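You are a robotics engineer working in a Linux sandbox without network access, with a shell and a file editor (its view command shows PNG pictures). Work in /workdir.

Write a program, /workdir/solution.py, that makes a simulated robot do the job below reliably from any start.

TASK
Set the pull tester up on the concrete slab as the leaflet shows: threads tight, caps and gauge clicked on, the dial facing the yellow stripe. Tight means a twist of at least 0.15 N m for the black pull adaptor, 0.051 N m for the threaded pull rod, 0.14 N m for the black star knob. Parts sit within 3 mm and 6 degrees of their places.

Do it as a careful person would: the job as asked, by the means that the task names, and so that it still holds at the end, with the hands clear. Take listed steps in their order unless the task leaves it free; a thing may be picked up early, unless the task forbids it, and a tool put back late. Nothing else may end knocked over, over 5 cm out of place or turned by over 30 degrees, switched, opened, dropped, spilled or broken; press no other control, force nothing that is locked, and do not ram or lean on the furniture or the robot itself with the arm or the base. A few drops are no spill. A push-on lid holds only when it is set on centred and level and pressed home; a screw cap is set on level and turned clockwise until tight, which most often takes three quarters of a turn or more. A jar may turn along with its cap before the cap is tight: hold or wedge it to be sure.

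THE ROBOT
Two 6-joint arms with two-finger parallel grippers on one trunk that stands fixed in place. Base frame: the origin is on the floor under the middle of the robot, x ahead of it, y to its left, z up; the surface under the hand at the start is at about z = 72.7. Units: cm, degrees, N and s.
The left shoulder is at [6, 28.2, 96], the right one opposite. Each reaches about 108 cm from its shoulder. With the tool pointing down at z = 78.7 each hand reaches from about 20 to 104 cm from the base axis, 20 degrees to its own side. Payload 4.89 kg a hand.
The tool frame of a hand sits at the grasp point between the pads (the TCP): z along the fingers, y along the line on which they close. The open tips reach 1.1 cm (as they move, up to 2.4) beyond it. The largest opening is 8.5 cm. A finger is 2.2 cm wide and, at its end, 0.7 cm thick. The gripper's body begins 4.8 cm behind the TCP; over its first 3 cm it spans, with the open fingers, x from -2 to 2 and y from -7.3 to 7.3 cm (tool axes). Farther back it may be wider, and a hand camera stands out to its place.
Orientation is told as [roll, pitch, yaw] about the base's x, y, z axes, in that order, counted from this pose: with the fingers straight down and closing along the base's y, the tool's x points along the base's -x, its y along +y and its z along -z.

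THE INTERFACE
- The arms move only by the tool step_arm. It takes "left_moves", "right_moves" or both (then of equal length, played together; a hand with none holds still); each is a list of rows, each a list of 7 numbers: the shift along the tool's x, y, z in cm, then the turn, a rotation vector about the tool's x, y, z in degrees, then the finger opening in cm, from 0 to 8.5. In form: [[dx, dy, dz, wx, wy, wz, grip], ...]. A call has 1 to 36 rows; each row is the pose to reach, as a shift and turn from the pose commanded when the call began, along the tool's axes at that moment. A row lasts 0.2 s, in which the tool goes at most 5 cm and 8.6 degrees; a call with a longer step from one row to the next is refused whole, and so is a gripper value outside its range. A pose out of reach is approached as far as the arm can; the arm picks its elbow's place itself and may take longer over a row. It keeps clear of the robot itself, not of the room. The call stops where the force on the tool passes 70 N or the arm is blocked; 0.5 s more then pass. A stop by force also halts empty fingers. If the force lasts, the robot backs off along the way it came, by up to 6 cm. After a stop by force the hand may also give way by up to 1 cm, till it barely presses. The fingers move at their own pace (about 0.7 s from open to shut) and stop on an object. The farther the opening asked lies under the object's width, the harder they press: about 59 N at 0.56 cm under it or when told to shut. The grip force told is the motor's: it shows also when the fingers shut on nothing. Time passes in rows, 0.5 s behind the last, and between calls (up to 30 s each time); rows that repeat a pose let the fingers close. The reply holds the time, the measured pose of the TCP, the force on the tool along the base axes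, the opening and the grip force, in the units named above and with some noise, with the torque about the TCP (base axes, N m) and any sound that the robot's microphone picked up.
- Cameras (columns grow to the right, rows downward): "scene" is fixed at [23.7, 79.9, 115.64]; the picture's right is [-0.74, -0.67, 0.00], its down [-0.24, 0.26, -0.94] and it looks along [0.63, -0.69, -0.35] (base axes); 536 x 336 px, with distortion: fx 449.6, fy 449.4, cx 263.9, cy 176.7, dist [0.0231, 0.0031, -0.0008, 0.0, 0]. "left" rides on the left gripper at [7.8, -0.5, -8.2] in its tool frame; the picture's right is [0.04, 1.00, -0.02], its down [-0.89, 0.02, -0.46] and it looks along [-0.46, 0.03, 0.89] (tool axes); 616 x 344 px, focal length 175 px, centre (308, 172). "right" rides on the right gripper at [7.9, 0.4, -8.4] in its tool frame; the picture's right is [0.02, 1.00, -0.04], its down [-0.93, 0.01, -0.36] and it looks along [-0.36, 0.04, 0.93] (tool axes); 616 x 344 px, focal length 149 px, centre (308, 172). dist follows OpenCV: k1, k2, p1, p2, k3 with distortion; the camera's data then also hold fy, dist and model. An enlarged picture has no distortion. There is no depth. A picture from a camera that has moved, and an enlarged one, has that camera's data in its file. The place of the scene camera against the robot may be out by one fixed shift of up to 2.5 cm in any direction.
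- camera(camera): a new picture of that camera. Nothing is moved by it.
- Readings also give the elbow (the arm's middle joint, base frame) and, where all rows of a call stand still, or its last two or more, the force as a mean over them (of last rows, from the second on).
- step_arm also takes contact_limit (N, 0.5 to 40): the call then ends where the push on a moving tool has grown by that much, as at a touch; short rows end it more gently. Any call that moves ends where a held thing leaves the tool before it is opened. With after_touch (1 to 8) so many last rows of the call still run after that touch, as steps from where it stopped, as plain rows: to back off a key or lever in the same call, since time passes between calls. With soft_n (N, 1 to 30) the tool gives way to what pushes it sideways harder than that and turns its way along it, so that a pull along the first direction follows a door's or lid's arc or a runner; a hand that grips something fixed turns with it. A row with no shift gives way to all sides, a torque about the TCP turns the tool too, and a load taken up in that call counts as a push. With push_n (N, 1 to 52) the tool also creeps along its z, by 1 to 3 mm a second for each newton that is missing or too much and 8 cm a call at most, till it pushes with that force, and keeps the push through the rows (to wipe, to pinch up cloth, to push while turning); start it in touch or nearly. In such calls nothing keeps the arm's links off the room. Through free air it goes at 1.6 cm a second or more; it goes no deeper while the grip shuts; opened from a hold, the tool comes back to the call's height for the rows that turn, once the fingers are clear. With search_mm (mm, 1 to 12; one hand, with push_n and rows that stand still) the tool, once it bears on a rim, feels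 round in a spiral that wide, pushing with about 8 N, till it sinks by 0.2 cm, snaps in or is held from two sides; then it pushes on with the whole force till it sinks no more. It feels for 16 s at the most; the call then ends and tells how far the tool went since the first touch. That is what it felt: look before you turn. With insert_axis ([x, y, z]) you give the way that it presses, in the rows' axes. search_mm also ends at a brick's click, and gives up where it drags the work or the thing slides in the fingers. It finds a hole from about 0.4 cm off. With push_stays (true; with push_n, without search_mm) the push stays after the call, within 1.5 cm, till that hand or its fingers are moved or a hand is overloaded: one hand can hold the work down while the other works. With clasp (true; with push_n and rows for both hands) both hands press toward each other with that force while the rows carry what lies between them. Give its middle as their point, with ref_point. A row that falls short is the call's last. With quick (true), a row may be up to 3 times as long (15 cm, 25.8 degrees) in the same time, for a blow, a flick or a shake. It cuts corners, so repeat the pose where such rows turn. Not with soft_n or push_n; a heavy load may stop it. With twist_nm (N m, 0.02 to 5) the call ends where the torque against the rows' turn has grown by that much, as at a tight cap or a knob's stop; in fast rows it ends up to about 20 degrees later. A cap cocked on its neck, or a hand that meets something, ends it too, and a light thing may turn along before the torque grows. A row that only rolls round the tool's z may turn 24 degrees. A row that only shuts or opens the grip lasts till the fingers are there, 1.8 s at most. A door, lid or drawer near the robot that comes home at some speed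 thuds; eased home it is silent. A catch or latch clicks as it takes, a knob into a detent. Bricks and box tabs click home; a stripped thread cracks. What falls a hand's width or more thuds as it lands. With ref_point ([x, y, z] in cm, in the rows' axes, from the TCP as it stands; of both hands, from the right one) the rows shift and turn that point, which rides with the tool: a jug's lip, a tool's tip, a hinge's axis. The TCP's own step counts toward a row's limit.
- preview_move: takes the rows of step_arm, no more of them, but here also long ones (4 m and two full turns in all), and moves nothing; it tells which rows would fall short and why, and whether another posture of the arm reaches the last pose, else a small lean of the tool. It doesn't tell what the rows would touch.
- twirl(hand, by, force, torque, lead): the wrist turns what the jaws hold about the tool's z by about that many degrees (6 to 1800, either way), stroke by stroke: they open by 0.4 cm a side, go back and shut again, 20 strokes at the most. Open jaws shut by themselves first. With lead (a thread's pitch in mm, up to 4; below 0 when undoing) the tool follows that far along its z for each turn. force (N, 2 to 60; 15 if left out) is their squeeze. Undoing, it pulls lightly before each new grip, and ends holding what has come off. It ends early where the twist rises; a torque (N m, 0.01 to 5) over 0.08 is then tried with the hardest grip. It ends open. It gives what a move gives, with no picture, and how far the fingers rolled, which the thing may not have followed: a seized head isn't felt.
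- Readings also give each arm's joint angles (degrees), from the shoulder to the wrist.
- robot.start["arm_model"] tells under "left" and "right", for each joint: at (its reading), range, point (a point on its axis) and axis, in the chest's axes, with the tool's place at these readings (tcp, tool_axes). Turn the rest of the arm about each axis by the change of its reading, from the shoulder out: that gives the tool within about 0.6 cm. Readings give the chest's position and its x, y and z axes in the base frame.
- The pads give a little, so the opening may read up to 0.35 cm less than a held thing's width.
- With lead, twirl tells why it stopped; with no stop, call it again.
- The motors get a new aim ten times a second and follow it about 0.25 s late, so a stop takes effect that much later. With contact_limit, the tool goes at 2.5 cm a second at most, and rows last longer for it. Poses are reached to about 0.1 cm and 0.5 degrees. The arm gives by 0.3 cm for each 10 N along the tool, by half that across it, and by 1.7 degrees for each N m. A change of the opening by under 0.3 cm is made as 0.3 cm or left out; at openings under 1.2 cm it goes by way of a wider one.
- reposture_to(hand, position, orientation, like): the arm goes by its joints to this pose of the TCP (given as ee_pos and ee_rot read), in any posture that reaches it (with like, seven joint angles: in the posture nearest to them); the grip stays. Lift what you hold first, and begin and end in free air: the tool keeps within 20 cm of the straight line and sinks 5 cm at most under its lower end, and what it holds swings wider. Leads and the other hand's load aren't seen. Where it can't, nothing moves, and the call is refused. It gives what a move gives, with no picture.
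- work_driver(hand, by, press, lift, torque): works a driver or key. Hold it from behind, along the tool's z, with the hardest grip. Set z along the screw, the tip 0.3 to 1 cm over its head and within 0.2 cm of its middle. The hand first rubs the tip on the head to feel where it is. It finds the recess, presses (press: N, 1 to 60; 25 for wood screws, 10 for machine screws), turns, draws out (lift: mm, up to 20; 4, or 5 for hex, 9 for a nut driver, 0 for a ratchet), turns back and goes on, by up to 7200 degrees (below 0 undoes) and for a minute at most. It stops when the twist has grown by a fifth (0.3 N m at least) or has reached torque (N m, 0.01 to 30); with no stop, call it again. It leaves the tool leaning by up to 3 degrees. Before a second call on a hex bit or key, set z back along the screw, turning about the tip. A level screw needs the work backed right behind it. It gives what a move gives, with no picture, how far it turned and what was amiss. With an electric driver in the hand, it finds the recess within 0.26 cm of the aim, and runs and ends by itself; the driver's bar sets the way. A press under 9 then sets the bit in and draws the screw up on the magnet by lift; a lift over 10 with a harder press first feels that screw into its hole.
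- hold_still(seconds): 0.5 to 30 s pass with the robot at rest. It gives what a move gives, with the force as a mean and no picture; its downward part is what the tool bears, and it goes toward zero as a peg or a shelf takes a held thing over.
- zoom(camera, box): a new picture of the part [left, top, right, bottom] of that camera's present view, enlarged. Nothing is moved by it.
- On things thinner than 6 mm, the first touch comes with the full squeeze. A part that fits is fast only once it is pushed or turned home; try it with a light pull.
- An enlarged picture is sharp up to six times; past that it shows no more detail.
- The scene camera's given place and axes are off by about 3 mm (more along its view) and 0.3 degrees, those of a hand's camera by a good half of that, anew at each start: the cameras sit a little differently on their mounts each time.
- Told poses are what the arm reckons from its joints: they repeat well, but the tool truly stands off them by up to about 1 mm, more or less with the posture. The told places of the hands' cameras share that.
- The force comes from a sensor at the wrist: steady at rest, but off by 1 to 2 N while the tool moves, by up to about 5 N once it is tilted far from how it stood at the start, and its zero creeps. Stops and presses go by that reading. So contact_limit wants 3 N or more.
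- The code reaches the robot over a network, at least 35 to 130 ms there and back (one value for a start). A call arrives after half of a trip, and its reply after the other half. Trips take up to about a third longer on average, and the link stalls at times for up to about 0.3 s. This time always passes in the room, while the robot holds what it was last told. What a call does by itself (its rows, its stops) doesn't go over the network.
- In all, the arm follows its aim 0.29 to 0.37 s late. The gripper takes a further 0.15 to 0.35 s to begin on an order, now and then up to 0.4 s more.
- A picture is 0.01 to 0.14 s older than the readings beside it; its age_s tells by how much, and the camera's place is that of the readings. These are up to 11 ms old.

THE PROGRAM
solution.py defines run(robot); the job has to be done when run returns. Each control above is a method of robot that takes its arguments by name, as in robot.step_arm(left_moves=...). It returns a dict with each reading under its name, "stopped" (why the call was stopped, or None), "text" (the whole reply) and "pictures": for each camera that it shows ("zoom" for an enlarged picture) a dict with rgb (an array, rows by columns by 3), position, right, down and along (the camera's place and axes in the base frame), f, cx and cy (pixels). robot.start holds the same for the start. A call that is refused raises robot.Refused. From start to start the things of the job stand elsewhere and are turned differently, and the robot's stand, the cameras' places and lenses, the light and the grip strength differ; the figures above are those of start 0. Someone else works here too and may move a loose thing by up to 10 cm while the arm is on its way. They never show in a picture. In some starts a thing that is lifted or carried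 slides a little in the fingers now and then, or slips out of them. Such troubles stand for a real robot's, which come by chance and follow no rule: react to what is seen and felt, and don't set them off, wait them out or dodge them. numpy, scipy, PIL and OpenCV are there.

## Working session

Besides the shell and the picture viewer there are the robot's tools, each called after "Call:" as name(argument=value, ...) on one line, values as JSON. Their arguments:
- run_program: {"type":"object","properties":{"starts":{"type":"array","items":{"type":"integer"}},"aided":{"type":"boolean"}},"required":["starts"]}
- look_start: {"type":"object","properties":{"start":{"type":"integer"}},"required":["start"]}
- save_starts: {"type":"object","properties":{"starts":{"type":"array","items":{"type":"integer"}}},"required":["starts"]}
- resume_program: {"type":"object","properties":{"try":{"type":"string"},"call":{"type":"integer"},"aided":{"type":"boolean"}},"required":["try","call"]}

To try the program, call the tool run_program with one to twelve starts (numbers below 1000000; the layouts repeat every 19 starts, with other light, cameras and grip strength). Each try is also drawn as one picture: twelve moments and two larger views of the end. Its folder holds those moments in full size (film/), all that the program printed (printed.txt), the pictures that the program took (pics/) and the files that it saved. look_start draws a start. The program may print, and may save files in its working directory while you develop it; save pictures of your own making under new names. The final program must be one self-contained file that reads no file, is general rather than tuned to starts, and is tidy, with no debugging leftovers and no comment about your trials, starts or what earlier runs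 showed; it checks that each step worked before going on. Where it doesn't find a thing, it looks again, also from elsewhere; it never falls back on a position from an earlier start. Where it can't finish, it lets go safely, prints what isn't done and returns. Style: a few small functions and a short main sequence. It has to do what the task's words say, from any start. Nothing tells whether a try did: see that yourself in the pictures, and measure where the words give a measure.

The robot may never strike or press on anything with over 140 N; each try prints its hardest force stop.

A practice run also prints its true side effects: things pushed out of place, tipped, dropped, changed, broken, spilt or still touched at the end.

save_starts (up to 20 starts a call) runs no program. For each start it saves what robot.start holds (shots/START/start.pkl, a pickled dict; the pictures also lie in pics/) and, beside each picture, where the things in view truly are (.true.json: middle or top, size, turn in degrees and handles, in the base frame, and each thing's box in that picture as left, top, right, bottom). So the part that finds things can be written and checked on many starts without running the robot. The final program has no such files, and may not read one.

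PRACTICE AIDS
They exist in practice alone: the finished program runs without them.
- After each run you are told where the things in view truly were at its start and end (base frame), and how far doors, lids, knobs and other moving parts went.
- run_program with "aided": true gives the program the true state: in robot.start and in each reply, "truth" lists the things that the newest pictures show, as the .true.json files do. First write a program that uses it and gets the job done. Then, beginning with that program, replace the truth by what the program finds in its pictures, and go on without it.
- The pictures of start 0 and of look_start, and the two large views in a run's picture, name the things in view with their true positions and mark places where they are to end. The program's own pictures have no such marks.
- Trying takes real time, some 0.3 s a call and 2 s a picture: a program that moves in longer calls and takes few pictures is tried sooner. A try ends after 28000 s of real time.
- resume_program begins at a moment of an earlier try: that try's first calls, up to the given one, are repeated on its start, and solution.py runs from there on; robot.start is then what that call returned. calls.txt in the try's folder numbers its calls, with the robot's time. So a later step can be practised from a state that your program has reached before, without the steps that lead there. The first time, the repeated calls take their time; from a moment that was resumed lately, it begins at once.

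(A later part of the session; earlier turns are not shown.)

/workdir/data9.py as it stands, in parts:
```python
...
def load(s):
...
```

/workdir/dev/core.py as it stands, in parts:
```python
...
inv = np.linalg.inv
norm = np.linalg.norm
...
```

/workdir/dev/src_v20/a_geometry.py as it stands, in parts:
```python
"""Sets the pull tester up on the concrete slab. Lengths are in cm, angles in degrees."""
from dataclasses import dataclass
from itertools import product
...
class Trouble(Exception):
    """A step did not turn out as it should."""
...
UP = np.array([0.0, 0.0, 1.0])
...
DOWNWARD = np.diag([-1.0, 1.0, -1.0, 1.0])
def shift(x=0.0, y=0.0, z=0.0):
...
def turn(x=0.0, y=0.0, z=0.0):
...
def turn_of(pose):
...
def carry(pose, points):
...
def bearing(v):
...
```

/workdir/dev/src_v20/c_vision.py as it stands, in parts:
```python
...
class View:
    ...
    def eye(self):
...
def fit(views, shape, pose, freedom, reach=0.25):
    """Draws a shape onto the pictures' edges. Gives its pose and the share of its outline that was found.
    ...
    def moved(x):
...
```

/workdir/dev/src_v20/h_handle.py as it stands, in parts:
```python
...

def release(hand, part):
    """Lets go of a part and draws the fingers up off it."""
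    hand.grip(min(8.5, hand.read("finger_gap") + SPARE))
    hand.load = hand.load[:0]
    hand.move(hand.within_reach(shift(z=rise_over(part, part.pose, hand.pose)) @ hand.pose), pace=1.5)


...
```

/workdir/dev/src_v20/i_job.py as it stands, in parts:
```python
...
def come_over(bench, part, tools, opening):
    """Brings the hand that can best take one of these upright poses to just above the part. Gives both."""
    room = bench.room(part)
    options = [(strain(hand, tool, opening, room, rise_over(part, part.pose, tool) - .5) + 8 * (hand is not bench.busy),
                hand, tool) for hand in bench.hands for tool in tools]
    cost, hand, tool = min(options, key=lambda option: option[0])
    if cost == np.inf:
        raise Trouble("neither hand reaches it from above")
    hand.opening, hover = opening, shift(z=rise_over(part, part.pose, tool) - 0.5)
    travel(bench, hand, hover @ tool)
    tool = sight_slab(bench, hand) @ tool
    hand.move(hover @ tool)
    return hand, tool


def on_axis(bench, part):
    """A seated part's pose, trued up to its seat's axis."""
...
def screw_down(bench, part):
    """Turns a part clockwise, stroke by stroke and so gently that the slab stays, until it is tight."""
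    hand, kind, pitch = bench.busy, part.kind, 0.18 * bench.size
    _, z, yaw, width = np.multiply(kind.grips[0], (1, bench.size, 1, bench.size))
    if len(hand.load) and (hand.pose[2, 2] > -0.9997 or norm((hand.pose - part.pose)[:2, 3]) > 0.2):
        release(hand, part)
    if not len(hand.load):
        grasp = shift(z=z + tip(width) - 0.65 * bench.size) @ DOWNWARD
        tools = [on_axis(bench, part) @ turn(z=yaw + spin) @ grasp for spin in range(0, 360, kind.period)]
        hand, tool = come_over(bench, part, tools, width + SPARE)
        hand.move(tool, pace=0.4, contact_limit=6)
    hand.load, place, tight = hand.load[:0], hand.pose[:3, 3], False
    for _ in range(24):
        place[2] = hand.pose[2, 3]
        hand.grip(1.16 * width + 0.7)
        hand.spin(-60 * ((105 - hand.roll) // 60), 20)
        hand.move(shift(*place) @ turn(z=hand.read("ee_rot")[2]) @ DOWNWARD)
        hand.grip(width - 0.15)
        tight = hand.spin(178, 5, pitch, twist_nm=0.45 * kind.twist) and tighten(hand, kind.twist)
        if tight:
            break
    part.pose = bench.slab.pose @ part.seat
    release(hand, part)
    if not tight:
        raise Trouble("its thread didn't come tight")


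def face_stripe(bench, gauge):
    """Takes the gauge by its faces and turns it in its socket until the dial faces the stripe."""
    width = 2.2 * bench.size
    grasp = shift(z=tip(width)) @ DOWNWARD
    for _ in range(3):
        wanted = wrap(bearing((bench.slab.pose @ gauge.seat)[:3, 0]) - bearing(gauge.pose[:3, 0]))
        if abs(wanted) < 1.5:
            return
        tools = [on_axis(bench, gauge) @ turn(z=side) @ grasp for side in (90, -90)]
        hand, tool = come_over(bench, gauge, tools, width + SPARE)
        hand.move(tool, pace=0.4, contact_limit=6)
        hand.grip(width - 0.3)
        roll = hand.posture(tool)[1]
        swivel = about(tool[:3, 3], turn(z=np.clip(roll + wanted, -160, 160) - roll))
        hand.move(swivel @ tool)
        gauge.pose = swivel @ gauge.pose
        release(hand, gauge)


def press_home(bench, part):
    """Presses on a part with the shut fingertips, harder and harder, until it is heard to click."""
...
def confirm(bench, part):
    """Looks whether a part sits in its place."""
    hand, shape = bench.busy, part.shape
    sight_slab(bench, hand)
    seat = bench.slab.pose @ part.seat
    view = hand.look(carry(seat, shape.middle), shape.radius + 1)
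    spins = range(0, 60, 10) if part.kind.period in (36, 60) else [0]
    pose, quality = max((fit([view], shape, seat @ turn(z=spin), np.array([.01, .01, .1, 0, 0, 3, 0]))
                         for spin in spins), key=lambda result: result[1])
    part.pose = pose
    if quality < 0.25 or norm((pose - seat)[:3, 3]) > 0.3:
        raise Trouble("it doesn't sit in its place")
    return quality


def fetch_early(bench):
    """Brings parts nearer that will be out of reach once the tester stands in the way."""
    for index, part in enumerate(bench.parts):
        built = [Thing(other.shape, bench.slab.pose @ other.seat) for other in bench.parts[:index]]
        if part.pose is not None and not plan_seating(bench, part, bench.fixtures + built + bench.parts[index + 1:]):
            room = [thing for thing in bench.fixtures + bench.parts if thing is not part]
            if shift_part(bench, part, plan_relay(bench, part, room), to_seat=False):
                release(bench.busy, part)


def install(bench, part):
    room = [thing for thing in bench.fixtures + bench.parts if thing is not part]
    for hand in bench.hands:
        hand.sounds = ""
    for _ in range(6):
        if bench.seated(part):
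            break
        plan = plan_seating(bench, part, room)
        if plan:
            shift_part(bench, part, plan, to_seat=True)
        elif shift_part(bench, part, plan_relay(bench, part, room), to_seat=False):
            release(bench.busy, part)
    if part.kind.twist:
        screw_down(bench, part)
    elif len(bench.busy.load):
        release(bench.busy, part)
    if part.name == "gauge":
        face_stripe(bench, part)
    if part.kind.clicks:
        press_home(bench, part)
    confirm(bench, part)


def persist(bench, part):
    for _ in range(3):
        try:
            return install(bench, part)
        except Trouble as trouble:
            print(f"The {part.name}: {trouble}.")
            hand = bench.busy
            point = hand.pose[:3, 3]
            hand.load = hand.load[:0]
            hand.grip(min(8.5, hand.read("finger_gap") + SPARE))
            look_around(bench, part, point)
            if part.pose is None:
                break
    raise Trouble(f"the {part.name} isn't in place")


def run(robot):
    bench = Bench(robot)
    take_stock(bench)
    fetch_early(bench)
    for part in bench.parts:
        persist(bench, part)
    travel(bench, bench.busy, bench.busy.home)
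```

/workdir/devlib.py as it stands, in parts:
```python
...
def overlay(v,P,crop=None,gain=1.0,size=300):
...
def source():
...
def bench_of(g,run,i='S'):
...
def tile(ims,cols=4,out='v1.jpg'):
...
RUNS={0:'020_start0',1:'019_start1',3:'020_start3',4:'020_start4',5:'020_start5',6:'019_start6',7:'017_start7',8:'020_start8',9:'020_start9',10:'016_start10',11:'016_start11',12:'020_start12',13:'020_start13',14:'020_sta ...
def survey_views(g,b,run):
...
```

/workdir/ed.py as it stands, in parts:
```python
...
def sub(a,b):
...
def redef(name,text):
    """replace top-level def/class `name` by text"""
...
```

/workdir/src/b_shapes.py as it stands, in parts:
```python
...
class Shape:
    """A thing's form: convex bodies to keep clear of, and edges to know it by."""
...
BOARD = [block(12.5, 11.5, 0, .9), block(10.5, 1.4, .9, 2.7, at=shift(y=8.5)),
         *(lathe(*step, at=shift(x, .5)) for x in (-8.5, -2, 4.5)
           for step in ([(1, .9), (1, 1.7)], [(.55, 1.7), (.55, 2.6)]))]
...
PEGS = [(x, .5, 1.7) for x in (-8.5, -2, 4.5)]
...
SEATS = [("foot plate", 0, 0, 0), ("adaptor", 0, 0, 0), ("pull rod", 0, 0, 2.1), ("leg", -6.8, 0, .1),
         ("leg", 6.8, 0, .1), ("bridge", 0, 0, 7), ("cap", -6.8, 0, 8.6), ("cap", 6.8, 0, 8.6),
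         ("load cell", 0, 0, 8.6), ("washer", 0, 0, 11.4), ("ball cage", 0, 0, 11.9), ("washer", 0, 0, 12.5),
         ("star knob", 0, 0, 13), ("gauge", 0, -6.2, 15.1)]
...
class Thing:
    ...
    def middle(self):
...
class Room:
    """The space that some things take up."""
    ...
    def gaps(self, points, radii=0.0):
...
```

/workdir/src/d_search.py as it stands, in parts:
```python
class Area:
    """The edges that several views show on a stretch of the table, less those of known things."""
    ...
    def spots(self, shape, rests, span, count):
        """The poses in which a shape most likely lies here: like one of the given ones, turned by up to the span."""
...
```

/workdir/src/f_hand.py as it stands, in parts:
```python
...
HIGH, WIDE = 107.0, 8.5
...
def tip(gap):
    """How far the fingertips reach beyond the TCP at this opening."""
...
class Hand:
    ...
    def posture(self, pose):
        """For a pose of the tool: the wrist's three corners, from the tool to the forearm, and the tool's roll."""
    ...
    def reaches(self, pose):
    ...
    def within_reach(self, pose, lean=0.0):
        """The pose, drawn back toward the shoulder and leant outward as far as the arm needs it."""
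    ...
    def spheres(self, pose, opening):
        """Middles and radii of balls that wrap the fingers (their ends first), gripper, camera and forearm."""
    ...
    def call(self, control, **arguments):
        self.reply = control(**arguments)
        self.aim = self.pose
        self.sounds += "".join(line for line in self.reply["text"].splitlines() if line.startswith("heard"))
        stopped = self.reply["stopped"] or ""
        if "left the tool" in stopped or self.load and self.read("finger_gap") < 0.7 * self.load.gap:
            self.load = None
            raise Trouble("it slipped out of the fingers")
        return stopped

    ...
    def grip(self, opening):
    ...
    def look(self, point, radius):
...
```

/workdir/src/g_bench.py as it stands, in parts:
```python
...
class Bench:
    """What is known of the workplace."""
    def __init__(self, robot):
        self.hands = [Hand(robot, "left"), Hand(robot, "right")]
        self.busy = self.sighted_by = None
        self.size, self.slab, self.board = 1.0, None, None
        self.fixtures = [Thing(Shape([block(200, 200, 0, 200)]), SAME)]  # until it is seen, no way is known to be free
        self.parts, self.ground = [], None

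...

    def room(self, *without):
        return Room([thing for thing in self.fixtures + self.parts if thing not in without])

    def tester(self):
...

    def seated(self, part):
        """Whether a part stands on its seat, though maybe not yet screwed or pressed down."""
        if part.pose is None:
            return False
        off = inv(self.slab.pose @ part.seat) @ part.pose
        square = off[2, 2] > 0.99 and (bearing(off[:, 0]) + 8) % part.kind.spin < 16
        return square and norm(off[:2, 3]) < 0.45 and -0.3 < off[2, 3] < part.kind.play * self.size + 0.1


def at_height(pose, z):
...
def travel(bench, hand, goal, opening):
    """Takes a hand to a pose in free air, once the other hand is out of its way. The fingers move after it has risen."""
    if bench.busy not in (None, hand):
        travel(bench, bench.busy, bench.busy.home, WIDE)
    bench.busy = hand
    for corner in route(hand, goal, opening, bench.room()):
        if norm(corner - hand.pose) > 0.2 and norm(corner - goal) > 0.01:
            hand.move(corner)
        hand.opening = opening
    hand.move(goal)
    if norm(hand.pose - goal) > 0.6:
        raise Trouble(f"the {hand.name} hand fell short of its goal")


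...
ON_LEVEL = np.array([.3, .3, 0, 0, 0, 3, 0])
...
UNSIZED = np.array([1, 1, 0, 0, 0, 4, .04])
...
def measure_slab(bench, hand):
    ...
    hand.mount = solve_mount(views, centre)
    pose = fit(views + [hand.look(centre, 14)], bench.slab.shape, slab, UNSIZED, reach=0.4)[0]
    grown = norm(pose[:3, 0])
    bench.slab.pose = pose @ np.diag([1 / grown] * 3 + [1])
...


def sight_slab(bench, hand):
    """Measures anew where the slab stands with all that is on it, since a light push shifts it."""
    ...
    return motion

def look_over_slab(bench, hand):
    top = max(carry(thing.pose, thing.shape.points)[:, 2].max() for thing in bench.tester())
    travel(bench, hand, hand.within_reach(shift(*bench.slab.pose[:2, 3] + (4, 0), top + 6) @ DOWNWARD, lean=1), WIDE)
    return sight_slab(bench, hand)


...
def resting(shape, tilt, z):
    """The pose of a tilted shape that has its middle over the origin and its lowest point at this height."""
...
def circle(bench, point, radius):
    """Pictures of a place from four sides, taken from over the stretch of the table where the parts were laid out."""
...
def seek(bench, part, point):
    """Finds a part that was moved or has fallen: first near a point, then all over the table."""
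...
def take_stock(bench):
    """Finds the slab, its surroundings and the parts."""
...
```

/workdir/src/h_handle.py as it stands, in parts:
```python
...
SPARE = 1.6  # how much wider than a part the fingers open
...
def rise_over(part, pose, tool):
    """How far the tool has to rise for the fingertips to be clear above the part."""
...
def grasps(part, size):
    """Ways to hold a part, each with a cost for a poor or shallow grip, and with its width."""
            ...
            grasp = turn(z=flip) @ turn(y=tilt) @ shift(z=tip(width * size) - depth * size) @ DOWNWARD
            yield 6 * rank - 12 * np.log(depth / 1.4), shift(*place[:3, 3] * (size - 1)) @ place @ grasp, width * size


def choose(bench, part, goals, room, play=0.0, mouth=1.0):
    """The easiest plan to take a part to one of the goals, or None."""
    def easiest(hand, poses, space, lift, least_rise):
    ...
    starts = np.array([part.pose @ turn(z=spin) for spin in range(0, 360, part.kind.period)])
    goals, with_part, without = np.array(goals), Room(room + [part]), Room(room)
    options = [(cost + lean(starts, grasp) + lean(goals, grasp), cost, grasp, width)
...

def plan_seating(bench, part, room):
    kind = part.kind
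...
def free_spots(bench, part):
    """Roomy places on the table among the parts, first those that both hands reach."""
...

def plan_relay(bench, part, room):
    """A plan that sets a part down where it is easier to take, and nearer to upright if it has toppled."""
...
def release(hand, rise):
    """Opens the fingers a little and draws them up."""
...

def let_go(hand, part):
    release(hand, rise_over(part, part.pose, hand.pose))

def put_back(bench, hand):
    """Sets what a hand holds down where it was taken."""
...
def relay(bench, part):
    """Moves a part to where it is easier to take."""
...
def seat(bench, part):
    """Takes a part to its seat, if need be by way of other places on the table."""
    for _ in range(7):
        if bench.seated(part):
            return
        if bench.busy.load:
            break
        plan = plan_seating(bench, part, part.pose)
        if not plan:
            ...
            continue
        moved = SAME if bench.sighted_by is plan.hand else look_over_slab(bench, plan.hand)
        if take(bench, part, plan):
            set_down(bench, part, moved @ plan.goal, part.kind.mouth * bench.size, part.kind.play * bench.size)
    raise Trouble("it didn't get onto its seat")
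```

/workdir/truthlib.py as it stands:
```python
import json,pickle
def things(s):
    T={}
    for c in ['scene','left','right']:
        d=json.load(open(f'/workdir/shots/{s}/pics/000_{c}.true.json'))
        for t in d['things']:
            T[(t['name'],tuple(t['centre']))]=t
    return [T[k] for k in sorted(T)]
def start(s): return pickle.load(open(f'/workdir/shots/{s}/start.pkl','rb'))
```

```bash
cd /workdir && python3 - <<'E'
from ed import *
sub("from dataclasses import dataclass","from dataclasses import dataclass, replace")
sub('''    def room(self, *without):
        return Room([thing for thing in self.fixtures + self.parts if thing not in without])
''','''    def things(self, *without):
        return [thing for thing in self.fixtures + self.parts if thing not in without]

    def room(self, *without):
        return Room(self.things(*without))
''')
redef('plan_seating','''
def plan_seating(bench, part, things):
    kind = part.kind
    goals = [bench.slab.pose @ part.seat @ turn(z=spin) for spin in range(0, 360, kind.spin)]
    return choose(bench, part, goals, things, 0.8 * bench.size * (kind.holders is PEGS), kind.mouth * bench.size)
''')
sub("def choose(bench, part, goals, room,","def choose(bench, part, goals, things,")
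sub("Room(room + [part]), Room(room)","Room(things + [part]), Room(things)")
sub("The easiest plan to take a part to one of the goals, or None.","The easiest plan to take a part to one of the goals, among these things, or None.")
redef('plan_relay','''
def things_at_turn(bench, part):
    """The other things, as they will stand when it is a part's turn."""
    index = bench.parts.index(part)
    built = [replace(other, pose=bench.slab.pose @ other.seat) for other in bench.parts[:index]]
    return bench.fixtures + built + bench.parts[index + 1:]


def plan_relay(bench, part):
    """A plan that sets a part down so that it can be taken to its seat, or at least in the open and more upright."""
    makeshift = None
    for spot, tilt in product(list(free_spots(bench, part)), part.kind.rests):
        goals = [shift(*spot) @ turn(z=yaw) @ resting(part.shape, tilt, 0) for yaw in range(0, 360, 30)]
        plan = choose(bench, part, goals, bench.things(part))
        if plan:
            makeshift = makeshift or plan
            goals = [goal for goal in goals if plan_seating(bench, replace(part, pose=goal), things_at_turn(bench, part))]
            plan = goals and choose(bench, part, goals, bench.things(part))
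            if plan:
                return plan
    if not makeshift:
        raise Trouble("neither hand has a way to take it")
    return makeshift
''')
sub("plan = plan_seating(bench, part, part.pose)","plan = plan_seating(bench, part, bench.things(part))")
sub('''        if bench.seated(part):
            return
        if bench.busy.load:
            break
''','''        if bench.seated(part) or bench.busy.load:
            break
''')
sub('''    raise Trouble("it didn't get onto its seat")''','''    if not bench.seated(part):
        raise Trouble("it didn't get onto its seat")''')
redef('sight_slab','''
def follow_slab(bench, views, area=None):
    """Measures anew where the slab stands with all that is on it, and gives how it has moved."""
    things, before = bench.tester(), bench.slab.pose
    whole = Shape([carry(inv(before) @ thing.pose, body) for thing in things for body in thing.shape.bodies])
    starts = [before] + (area.spots(whole, [shift(z=before[2, 3])], 360, 2) if area else [])
    pose, quality = max((fit(views, whole, start, ON_LEVEL, reach=0.5) for start in starts), key=lambda result: result[1])
    if quality < 0.22:
        raise Trouble("the slab isn't where it was")
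    motion = min(pose, pose @ turn(z=180), key=lambda other: norm(other - before)) @ inv(before)
    for thing in things:
        thing.pose = motion @ thing.pose
    return motion


def sight_slab(bench, hand):
    """Checks on the slab from where a hand is, since a light push shifts it."""
    bench.sighted_by = hand
    return follow_slab(bench, [hand.look((bench.slab.middle + bench.summit()) / 2 - 1.5 * UP, 12)])
''')
redef('look_over_slab','''
def look_over_slab(bench, hand):
    travel(bench, hand, hand.within_reach(shift(*bench.summit() + (4, 0, 6)) @ DOWNWARD, lean=1), WIDE)
    return sight_slab(bench, hand)
''')
sub('''    def seated(self, part):''','''    def summit(self):
        return np.r_[self.slab.pose[:2, 3], max(carry(t.pose, t.shape.points)[:, 2].max() for t in self.tester())]

    def seated(self, part):''')
sub('''    pose = fit(views + [hand.look(centre, 14)], bench.slab.shape, slab, UNSIZED, reach=0.4)[0]
''','''    pose, quality = fit(views + [hand.look(centre, 14)], bench.slab.shape, slab, UNSIZED, reach=0.4)
    if quality < 0.25:
        raise Trouble("the slab isn't where it seemed to be")
''')
sub('''    hand.opening, hover = opening, shift(z=rise_over(part, part.pose, tool) - 0.5)
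    travel(bench, hand, hover @ tool)''','''    hover = shift(z=rise_over(part, part.pose, tool) - 0.5)
    travel(bench, hand, hover @ tool, opening)''')
sub('''    _, z, yaw, width = np.multiply(kind.grips[0], (1, bench.size, 1, bench.size))
    if len(hand.load) and (hand.pose[2, 2] > -0.9997 or norm((hand.pose - part.pose)[:2, 3]) > 0.2):
        release(hand, part)
    if not len(hand.load):
        grasp = shift(z=z + tip(width) - 0.65 * bench.size) @ DOWNWARD
        tools = [on_axis(bench, part) @ turn(z=yaw + spin) @ grasp for spin in range(0, 360, kind.period)]''','''    grip, width = kind.grips[0][0], kind.grips[0][1] * bench.size
    if hand.load and (hand.pose[2, 2] > -0.9997 or norm((hand.pose - part.pose)[:2, 3]) > 0.2):
        let_go(hand, part)
    if not hand.load:
        grasp = at_height(grip, (grip[2, 3] - 0.65) * bench.size + tip(width)) @ DOWNWARD
        tools = [on_axis(bench, part) @ turn(z=spin) @ grasp for spin in range(0, 360, kind.period)]''')
sub("hand.load, place, tight = hand.load[:0],","hand.load, place, tight = None,")
sub('''    release(hand, part)
    if not tight''','''    let_go(hand, part)
    if not tight''')
sub("release(hand, gauge)","let_go(hand, gauge)")
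sub('''    part.pose = pose
    if quality < 0.25 or norm((pose - seat)[:3, 3]) > 0.3:
        raise Trouble("it doesn't sit in its place")
    return quality''','''    askew = part.kind.period >= 180 and abs(turn_of(inv(seat) @ pose)[2]) > 5
    part.pose = None if quality < 0.25 or askew or norm((pose - seat)[:3, 3]) > 0.3 else pose
    if part.pose is None:
        raise Trouble("it doesn't sit in its place")''')
redef('fetch_early','''
def fetch_early(bench, part):
    """Brings a part nearer if it will be out of reach once the tester stands in the way."""
    for _ in range(4):
        if plan_seating(bench, part, things_at_turn(bench, part)):
            break
        relay(bench, part)
''')
redef('install','''
def install(bench, part):
    for hand in bench.hands:
        hand.sounds = ""
    seat(bench, part)
    if part.kind.twist:
        screw_down(bench, part)
    elif bench.busy.load:
        let_go(bench.busy, part)
    else:
        look_over_slab(bench, bench.busy)
    if part.name == "gauge":
        face_stripe(bench, part)
    if part.kind.clicks:
        press_home(bench, part)
    confirm(bench, part)


def free_hand(bench):
    if bench.busy and bench.busy.load:
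        put_back(bench, bench.busy)
    elif bench.busy:
        release(bench.busy, 4)


def recover(bench, part):
    """After a mishap: frees the hand, and sees where the slab and the part are now."""
    if bench.busy.load:
        part.pose = None
    free_hand(bench)
    point, centre = bench.busy.pose[:3, 3] if part.pose is None else part.middle, bench.slab.pose[:3, 3]
    if not bench.seated(part):
        part.pose = None
    views, bench.sighted_by = circle(bench, centre, 20), None
    follow_slab(bench, views, Area(views, centre, 26, per_cm=3))
    if part.pose is None:
        seek(bench, part, point)
''')
redef('persist','''
def persist(bench, part, action):
    """Tries an action on a part until it has worked."""
    for attempt in range(8):
        try:
            if attempt or part.pose is None:
                recover(bench, part)
            if part.pose is None:
                break
            return action(bench, part)
        except Trouble as trouble:
            print(f"The {part.name}: {trouble}.")
    raise Trouble(f"the {part.name} " + ("can't be found" if part.pose is None else "can't be put in place"))


def prepare(bench):
    for attempt in range(3):
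        try:
            if attempt:
                free_hand(bench)
            return take_stock(bench)
        except Trouble as trouble:
            print(f"Looking about: {trouble}.")
    raise Trouble("the things of the job weren't found")
''')
redef('run','''
def run(robot):
    bench, done = Bench(robot), 0
    try:
        prepare(bench)
        for part in bench.parts:
            persist(bench, part, fetch_early)
        for part in bench.parts:
            persist(bench, part, install)
            done += 1
        print("The pull tester is set up.")
    except Trouble as trouble:
        print(f"Giving up, since {trouble}. Not in place: {', '.join(name for name, *_ in SEATS[done:])}.")
        with suppress(Trouble):
            free_hand(bench)
    with suppress(Trouble):
        travel(bench, bench.busy, bench.busy.home, WIDE)
''')
sub("from dataclasses import","from contextlib import suppress\nfrom dataclasses import")
sub("self.busy = self.sighted_by = None","self.busy, self.sighted_by = self.hands[0], None")
sub('''    if bench.busy and bench.busy.load:
        put_back(bench, bench.busy)
    elif bench.busy:''','''    if bench.busy.load:
        put_back(bench, bench.busy)
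    else:''')
sub("if bench.busy not in (None, hand):","if bench.busy is not hand:")
sub('''        self.reply = control(**arguments)
''','''        try:
            self.reply = control(**arguments)
        except self.robot.Refused as refusal:
            raise Trouble(f"the robot refused a move ({refusal})") from refusal
''')
E
cat > t6.py <<'E'
from devlib import *
g=source(); globals().update({k:v for k,v in g.items() if k[0]!='_'})
G=pickle.load(open('gauges.pkl','rb'))
def ps(P): return f"{P[:3,3].round(1)} yaw {bearing(P[:3,0]):.0f} tilt {np.degrees(np.arccos(np.clip(P[2,2],-1,1))):.0f}"
def pl(p,r): return f"{r.hand.name} w{r.width:.1f} pick {ps(p.pose@r.grasp@DOWNWARD)} put {ps(r.goal@r.grasp@DOWNWARD)} y.z {abs(r.grasp[2,1]):.1f}"
def layout(s):
    b=bench_of(g,RUNS.get(s,'021_start2')); b.board.shape=Shape(BOARD,b.size)
    if s in G: b.parts[-1].pose=G[s]
    b.ground=np.array([p.middle[:2] for p in [b.slab]+b.parts if p.pose is not None]); return b
if __name__=='__main__':
  for s in map(int,sys.argv[1:]):
    b=layout(s); t=time.time(); print('--',s,ps(b.slab.pose))
    for p in b.parts:
        if p.pose is None: print('  missing',p.name); continue
        for k in range(3):
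            r=plan_seating(b,p,things_at_turn(b,p))
            if r: break
            try: r=plan_relay(b,p)
            except Trouble: print('  FAIL',p.name,p.middle); r=None; break
            print('  relay',p.name,pl(p,r)); p.pose=r.goal
        if r and (p.name=='gauge' or (p.pose@r.grasp)[2,2]>-.99): print('  seat',p.name,pl(p,r))
    print('  cpu',round(time.time()-t))
E
export OMP_NUM_THREADS=1 OPENBLAS_NUM_THREADS=1; (python3 t6.py 0 1 2 3 4 5 6 7 8 > o1 2>&1 & python3 t6.py 9 10 11 12 13 14 15 16 17 18 > o2 2>&1; wait); cat o1 o2
```

```text
-- 0 [85.   8.4 78.8] yaw -84 tilt 0
  seat adaptor right w1.9 pick [96.8 -5.6 76.6] yaw 156 tilt 30 put [85.1  7.5 82.7] yaw -84 tilt 30 y.z 0.0
  seat pull rod right w1.2 pick [ 91.3 -25.1  85.7] yaw 9 tilt 20 put [84.7  8.3 92.4] yaw 21 tilt 20 y.z 0.0
  seat leg right w2.2 pick [ 92.  -19.9  80.6] yaw -77 tilt 30 put [83.9 15.4 85.2] yaw 171 tilt 30 y.z 0.0
  seat leg right w2.2 pick [ 91.9 -13.8  80.7] yaw 13 tilt 10 put [85.6  1.4 85.3] yaw 51 tilt 10 y.z 0.0
  FAIL cap [105.631   6.68   73.543]
  seat washer right w3.3 pick [ 84.2 -20.7  76.2] yaw -2 tilt 20 put [85.   7.9 92.2] yaw -99 tilt 20 y.z 0.0
  seat ball cage right w3.3 pick [ 83.3 -14.2  76.2] yaw 19 tilt 20 put [84.5  8.2 92.7] yaw 21 tilt 20 y.z 0.0
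  seat washer right w3.3 pick [ 83.9 -27.3  76.2] yaw -2 tilt 20 put [85.   7.9 93.4] yaw -99 tilt 20 y.z 0.0
  seat star knob right w4.9 pick [ 71.6 -33.1  76.6] yaw 28 tilt 20 put [85.   8.2 95.1] yaw -114 tilt 20 y.z 0.0
  FAIL gauge [105.276 -11.637  73.799]
  cpu 5
-- 1 [57.7 -8.4 78.4] yaw -61 tilt 0
  seat adaptor right w1.8 pick [ 79.5 -12.3  76.5] yaw 113 tilt 10 put [57.4 -8.5 82.2] yaw 14 tilt 10 y.z 0.0
  seat star knob right w4.5 pick [ 38.9 -46.   75.7] yaw -26 tilt 10 put [57.8 -8.4 93.7] yaw 14 tilt 10 y.z 0.0
  seat gauge right w4.8 pick [ 48.4 -34.5  75.9] yaw 7 tilt 30 put [ 51.4 -11.9  93.2] yaw 29 tilt 60 y.z 0.0
  cpu 1
-- 2 [67.3 10.7 79.4] yaw -65 tilt 0
  seat load cell left w4.3 pick [75.1 29.9 76.5] yaw -40 tilt 10 put [67.  10.6 92.2] yaw -155 tilt 10 y.z 0.0
  seat gauge right w5.4 pick [ 68.1 -40.6  75.2] yaw -14 tilt 30 put [60.2  7.6 96.1] yaw 128 tilt 67 y.z 0.6
  cpu 1
-- 3 [59.4  8.2 78.1] yaw -55 tilt 0
  seat gauge right w4.7 pick [ 78.1 -17.   74.9] yaw -137 tilt 30 put [53.6  4.1 92.7] yaw 35 tilt 60 y.z 0.0
  cpu 1
-- 4 [65.   5.7 79.6] yaw -79 tilt 0
  seat cap right w2.3 pick [ 95.9 -18.9  76. ] yaw 45 tilt 10 put [66.  -1.5 91.3] yaw 41 tilt 10 y.z 0.0
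  seat gauge right w5.2 pick [ 95.9 -12.4  75.7] yaw 167 tilt 30 put [57.6  4.  95.8] yaw 26 tilt 60 y.z 0.0
  cpu 1
-- 5 [69.2  9.2 78.7] yaw -112 tilt 0
  seat gauge right w4.6 pick [ 73.3 -37.3  75.5] yaw -2 tilt 30 put [62.5 10.9 93.3] yaw 85 tilt 67 y.z 0.6
  cpu 1
-- 6 [66.1  4.5 80. ] yaw -84 tilt 0
  seat gauge right w5.3 pick [ 61.5 -41.9  76.3] yaw 133 tilt 30 put [59.   2.3 96.8] yaw 4 tilt 67 y.z 0.6
  cpu 1
-- 7 [63.3  7.2 78.5] yaw -75 tilt 0
  seat gauge right w5.0 pick [ 42.6 -27.1  74.8] yaw 121 tilt 30 put [57.1  4.3 94.3] yaw 13 tilt 67 y.z 0.6
  cpu 1
-- 8 [71.6  0.  78.9] yaw -126 tilt 0
  seat gauge right w4.8 pick [ 79.4 -44.2  76.3] yaw 76 tilt 30 put [65.5  3.3 93.9] yaw 9 tilt 60 y.z 0.0
  cpu 1
-- 9 [84.2  6.1 79.1] yaw -76 tilt 0
  seat pull rod right w1.2 pick [ 88.1 -26.3  86.3] yaw -5 tilt 10 put [84.   6.  93.3] yaw 29 tilt 10 y.z 0.0
  seat leg right w2.4 pick [ 88.3 -14.7  81. ] yaw -58 tilt 20 put [82.1 13.2 85.8] yaw 164 tilt 20 y.z 0.0
  seat leg right w2.4 pick [ 88.  -20.4  81. ] yaw 12 tilt 10 put [85.8 -1.1 85.8] yaw 44 tilt 10 y.z 0.0
  seat cap right w2.4 pick [ 73.3 -43.1  75.3] yaw -15 tilt 10 put [85.7 -1.2 91. ] yaw 44 tilt 10 y.z 0.0
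  seat washer right w3.4 pick [ 79.4 -15.3  76.3] yaw 61 tilt 10 put [83.9  5.9 93.2] yaw 29 tilt 10 y.z 0.0
  seat ball cage right w3.4 pick [ 79.3 -22.   76.3] yaw -11 tilt 10 put [83.9  5.9 93.7] yaw 29 tilt 10 y.z 0.0
  seat washer right w3.4 pick [ 79.4 -29.1  76.3] yaw 1 tilt 10 put [83.9  5.9 94.3] yaw 29 tilt 10 y.z 0.0
  seat star knob right w5.1 pick [ 93.5 -46.   75.6] yaw -21 tilt 20 put [84.  6. 96.] yaw 29 tilt 20 y.z 0.0
  relay gauge right w5.4 pick [ 98.6 -22.4  74.8] yaw -147 tilt 10 put [ 83.4 -43.6  74.8] yaw -30 tilt 10 y.z 0.0
  seat gauge right w5.4 pick [ 82.5 -43.1  74.8] yaw 150 tilt 40 put [76.8  4.  95.8] yaw 29 tilt 50 y.z 0.0
  cpu 5
-- 10 [73.5 15.4 79.9] yaw -73 tilt 0
  seat pull rod right w1.2 pick [ 85.1 -17.3  86.9] yaw 2 tilt 10 put [73.3 15.3 93.6] yaw 32 tilt 10 y.z 0.0
  seat leg right w2.3 pick [ 84.7 -11.7  81.8] yaw 36 tilt 10 put [71.3 22.  86.4] yaw 62 tilt 10 y.z 0.0
  seat cap left w2.3 pick [ 57.2 -21.   76.4] yaw -17 tilt 10 put [71.6 21.9 91.4] yaw -43 tilt 10 y.z 0.0
  seat cap right w2.3 pick [ 98.4 -19.3  76.4] yaw 4 tilt 10 put [75.3  8.5 91.4] yaw 47 tilt 10 y.z 0.0
  seat washer right w3.3 pick [ 76.9 -20.5  77.3] yaw 5 tilt 10 put [73.3 15.3 94.6] yaw 32 tilt 10 y.z 0.0
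  seat gauge right w5.2 pick [ 77.9 -33.6  76.3] yaw 6 tilt 30 put [65.9 12.9 96.1] yaw 135 tilt 67 y.z 0.6
  cpu 2
-- 11 [43.6  9.5 78.3] yaw -99 tilt 0
  seat foot plate left w5.1 pick [26.9 16.  75. ] yaw -121 tilt 10 put [42.9  5.4 80.6] yaw -99 tilt 10 y.z 0.0
  relay cap right w2.1 pick [ 34.9 -36.7  75.2] yaw -12 tilt 20 put [30.3 -7.4 75.2] yaw 60 tilt 20 y.z 0.0
  missing cap
  seat washer right w3.0 pick [ 49.1 -21.5  76.1] yaw 1 tilt 20 put [44.1  9.2 90.8] yaw -24 tilt 20 y.z 0.0
  seat ball cage right w3.0 pick [ 48.9 -15.1  76.1] yaw 18 tilt 20 put [44.1  9.2 91.3] yaw -24 tilt 20 y.z 0.0
  seat star knob right w4.5 pick [ 41.5 -15.3  76.9] yaw 9 tilt 20 put [43.9  9.2 93.9] yaw -39 tilt 20 y.z 0.0
  relay gauge right w4.7 pick [ 28.  -27.4  75.1] yaw 51 tilt 20 put [57.   1.1 75.1] yaw 22 tilt 20 y.z 0.6
  seat gauge left w4.7 pick [56.9  1.6 75. ] yaw 60 tilt 40 put [36.6 10.2 93.2] yaw 6 tilt 50 y.z 0.0
  cpu 7
-- 12 [46.2  1.4 78.7] yaw -93 tilt 0
  seat cap right w2.3 pick [ 24.9 -40.7  74.7] yaw 15 tilt 40 put [47.6  9.5 90.2] yaw 42 tilt 40 y.z 0.0
  seat gauge right w5.3 pick [ 34.2 -24.6  75.2] yaw -80 tilt 60 put [38.6  1.8 95.7] yaw 62 tilt 47 y.z 0.6
  cpu 1
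-- 13 [76.2  7.2 80. ] yaw -92 tilt 0
  seat adaptor right w2.0 pick [101.1 -26.4  77.5] yaw 1 tilt 20 put [75.7  6.9 83.9] yaw 28 tilt 20 y.z 0.0
  seat leg left w2.3 pick [ 77.9 -17.8  81.9] yaw -27 tilt 10 put [76.4 14.5 86.7] yaw -32 tilt 10 y.z 0.0
  relay gauge left w5.3 pick [91.3  1.8 75.8] yaw -164 tilt 10 put [59.1 11.4 75.8] yaw -8 tilt 10 y.z 0.6
  seat gauge left w5.3 pick [58.7 11.2 75.9] yaw -150 tilt 30 put [68.6  7.7 96.3] yaw -17 tilt 60 y.z 0.0
  cpu 4
-- 14 [61.9 -9.  80. ] yaw -92 tilt 0
  seat gauge right w5.2 pick [ 78.7 -35.9  76. ] yaw 106 tilt 30 put [54.4 -9.3 96.1] yaw 28 tilt 60 y.z 0.0
  cpu 1
-- 15 [75.1 -3.5 79.4] yaw -93 tilt 0
  seat gauge right w5.2 pick [ 76.1 -50.6  75.3] yaw -164 tilt 40 put [67.7 -3.6 95.6] yaw 27 tilt 50 y.z 0.0
  cpu 1
-- 16 [66.  10.1 79.8] yaw -66 tilt 0
  seat gauge right w4.9 pick [ 83.7 -15.4  76.3] yaw 142 tilt 30 put [59.5  6.8 95.1] yaw 39 tilt 60 y.z 0.0
  cpu 1
-- 17 [62.3 11.3 77.8] yaw -132 tilt 0
  seat gauge right w4.6 pick [ 60.8 -36.3  74.5] yaw -39 tilt 30 put [57.  14.4 92.4] yaw -29 tilt 67 y.z 0.6
  cpu 1
-- 18 [60.3  5.2 79.5] yaw -49 tilt 0
  seat gauge right w4.6 pick [ 64.  -29.5  76.3] yaw 1 tilt 30 put [54.8  0.9 94. ] yaw 26 tilt 60 y.z 0.0
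  cpu 1
```

```bash
cd /workdir && python3 - <<'E'
from ed import *
sub('''            yield 6 * rank - 12 * np.log(depth / 1.4), shift(*place[:3, 3] * (size - 1)) @ place @ grasp, width * size''','''            cost = 6 * rank + 50 * abs(place[2, 1]) - 12 * np.log(depth / 1.4)
            yield cost, shift(*place[:3, 3] * (size - 1)) @ place @ grasp, width * size''')
E
cat > t7.py <<'E'
from t6 import *
import truthlib
b=layout(0); V=survey_views(g,b,RUNS[0]); ims=[]
for v in sorted(V,key=lambda v:norm(v.eye[:2]-(98,0)))[:4]:
    L=b.fixtures[3]; ims.append(overlay(v,carry(L.pose,L.shape.points)))
tile(ims,2)
print([ (t['name'],t['centre']) for t in truthlib.things(11) if 'cap' in t['name'] or 'gauge' in t['name']])
for p in (b.parts[6],b.parts[7],b.parts[13]):
    print(p.name,ps(p.pose),p.pose[:3,2]); room=Room(b.things())
    if p.middle[0]<100: continue
    out=[]
    for c,G_,w in grasps(p,b.size):
        for sp in range(0,360,p.kind.period):
            T=p.pose@turn(z=sp)@G_
            if T[2,2]<-.37:
                for h in b.hands:
                    if h.reaches(T):
                        gp=room.gaps(*h.spheres(T@shift(z=tip(w)-tip(w+SPARE)),w+SPARE)); out.append((round(float(gp.min()),2),int(gp.argmin()),h.name,ps(T@DOWNWARD),bool(h.reaches(shift(z=rise_over(p,p.pose,T))@T))))
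    for o in sorted(out)[::-1][:5]: print('  ',o)
E
python3 t7.py
```

```text
[('black leg cap', [34.2, -36.6, 73.5]), ('black leg cap', [71.6, 2.1, 73.5]), ('load gauge', [27.7, -28.9, 73.7])]
cap [65.4 -9.5 72.7] yaw -2 tilt 0 [0. 0. 1.]
cap [105.6   6.7  72.7] yaw -1 tilt 0 [0. 0. 1.]
   (-1.72, 21, 'left', '[104.4   7.9  75. ] yaw 134 tilt 50', True)
   (-1.72, 20, 'left', '[104.4   7.9  75. ] yaw -46 tilt 50', True)
   (-2.42, 33, 'left', '[104.3   8.1  74.6] yaw 134 tilt 60', True)
   (-2.71, 30, 'left', '[105.    7.   74.1] yaw -31 tilt 50', True)
   (-3.03, 30, 'left', '[104.7   7.3  74.4] yaw -31 tilt 50', True)
gauge [105.6 -12.8  73.8] yaw -75 tilt 90 [ 0.264 -0.964  0.   ]
```

View /workdir/v1.jpg

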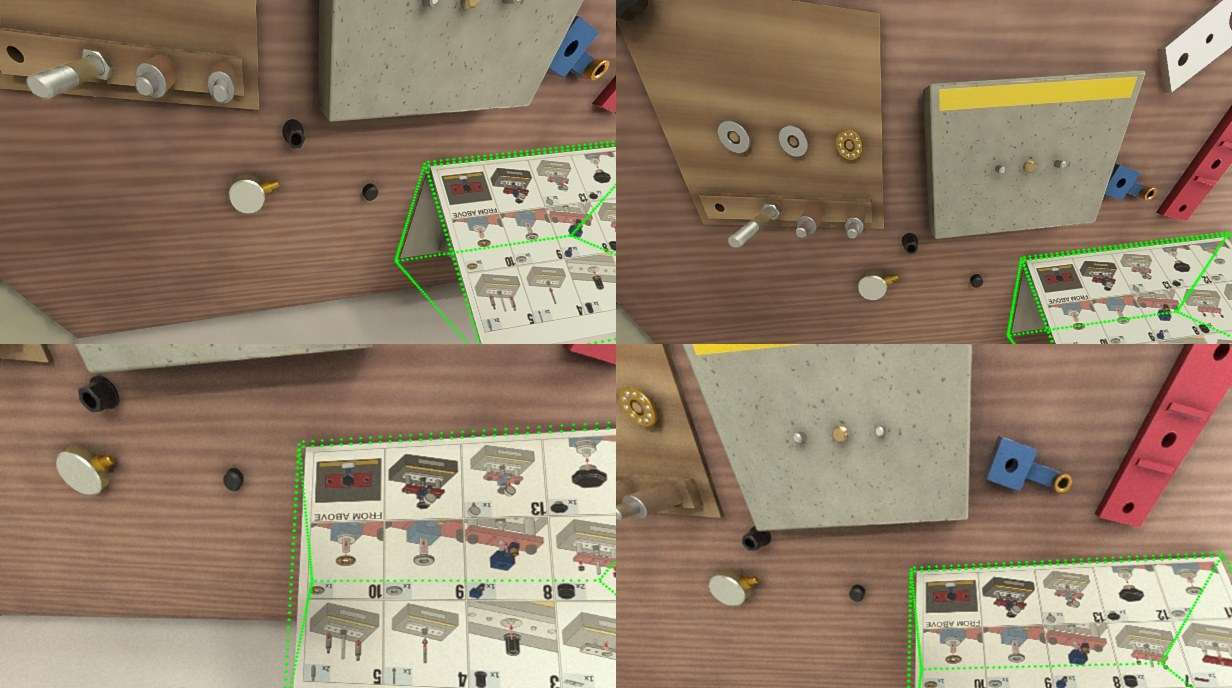

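```bash
cd /workdir && python3 -c "
import truthlib
S=truthlib.start(0)
for n in ('left','right'):
    m=S['arm_model'][n]
    print(m if n=='left' else [j['range'] for j in m['joints']])
"; grep -h -o "\(left\|right\) joints allow a turn[^]]*\]" runs/020_start3/log.txt | head -3; grep -h "joints allow" runs/020_start3/log.txt | head -2 | cut -c1-300
```

```text
{'at': [-0.14, 25.84, 0.0, 79.66, 105.52, 90.01, -0.16], 'range': [[-170.0, 170.0], [-95.0, 112.0], [0.0, 0.0], [2.0, 164.0], [-66.0, 273.0], [-170.0, 170.0], [-175.0, 175.0]], 'point': [[6.0, 42.0, 0.0], [6.03, 28.2, 0.0], [6.03, 28.2, 0.0], [24.53, 41.35, 38.25], [62.3, 41.44, 27.77], [62.33, 28.74, 27.77], [72.34, 28.76, 17.78]], 'axis': [[0.0, 0.0, -1.0], [-0.0024, 1.0, 0.0], [0.0, 0.0, 0.0], [-0.0024, 1.0, 0.0], [0.0024, -1.0, 0.0], [1.0, 0.0024, 0.0003], [-0.0003, -0.0003, 1.0]], 'slides': [False, False, False, False, False, False, False], 'tcp': [72.34, 28.77, 3.57], 'tool_axes': [[-1.0, 0.0003, -0.0003], [0.0003, 1.0, 0.0003], [0.0003, 0.0003, -1.0]]}
left joints allow a turn about the tool's z of: [180.0, -160.0]
left joints allow a turn about the tool's z of: [170.0, -170.0]
right joints allow a turn about the tool's z of: [170.0, -170.0]
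      . 1 1.3 l  [60.86, 18.82, 107.0] [0.0, 0.0, 0.0] F [0.8, 0.4, -0.7] T -0.02 g 8.51 0.0 left joints allow a turn about the tool's z of: [180.0, -160.0]
      . 2 3.5 l  [37.0, 28.95, 109.97] [-0.1, 0.0, 0.0] F [0.8, -0.3, -0.6] T 0.0 g 8.51 0.1 left joints allow a turn about the tool's z of: [170.0, -170.0]Traceback (most recent call last):
  File "<string>", line 6, in <module>
    print(m if n=='left' else [j['range'] for j in m['joints']])
                                                   ~^^^^^^^^^^
KeyError: 'joints'
```

```bash
cd /workdir && cat > t7.py <<'E'
from t6 import *
b=layout(0)
for p in (b.parts[7],b.parts[13]):
    room=Room(b.things(p)); out=[]; w=p.kind.grips[0][1]*b.size
    c=p.middle if p.name=='cap' else p.pose[:3,3]
    for h in b.hands:
      for head in range(-90,91,5):
        for flip in (0,180):
          best=None
          for lean in range(25,70,5):
            T=shift(*c)@turn(z=head)@turn(y=-lean)@turn(z=flip)@shift(z=tip(w)-.25)@DOWNWARD
            co,roll=h.posture(T); R=norm(co[2]-h.base); gp=room.gaps(*h.spheres(T,w+SPARE))[16:]
            if R<81.4 and abs(roll)<174 and gp.min()>-1.2:
                e=(round(R,1),h.name,head,flip,lean,round(roll),round(float(gp.min()),1),16+int(gp.argmin()))
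                best=min(best or e,e)
          if best: print(p.name,*best)
E
python3 t7.py
```

```text
cap 81.3 left -40 180 40 154 -1.0 21
cap 80.9 left -35 180 40 159 -1.0 21
cap 79.3 left -30 180 50 166 -1.1 33
cap 79.7 left -25 180 45 169 -0.6 27
cap 79.7 left -20 180 45 173 -0.6 27
cap 80.4 left -5 180 45 -174 -0.6 27
cap 80.9 left 0 180 45 -169 -0.6 27
gauge 81.3 right -20 180 50 155 -0.6 33
gauge 81.3 right -15 0 40 -23 -0.0 30
gauge 80.4 right -15 180 55 162 -1.1 28
gauge 80.0 right -10 180 45 163 -1.0 28
gauge 80.1 right -5 180 40 167 -0.5 28
gauge 79.6 right 0 180 40 172 -0.9 28
gauge 78.0 right 20 180 45 -170 -1.0 28
gauge 78.1 right 25 180 45 -166 -1.2 28
gauge 78.3 right 30 180 45 -161 -1.1 28
gauge 78.6 right 35 180 45 -157 -0.7 28
gauge 80.9 right 40 0 35 31 -0.9 30
gauge 79.1 right 40 180 45 -152 -1.1 34
gauge 80.4 right 45 0 40 35 -1.0 34
gauge 80.4 right 45 180 40 -145 -1.0 34
gauge 81.0 right 50 0 40 40 -0.8 34
gauge 81.0 right 50 180 40 -140 -0.8 34
gauge 80.5 right 55 180 55 -140 -0.7 29
gauge 81.4 right 60 180 55 -133 0.2 34
```

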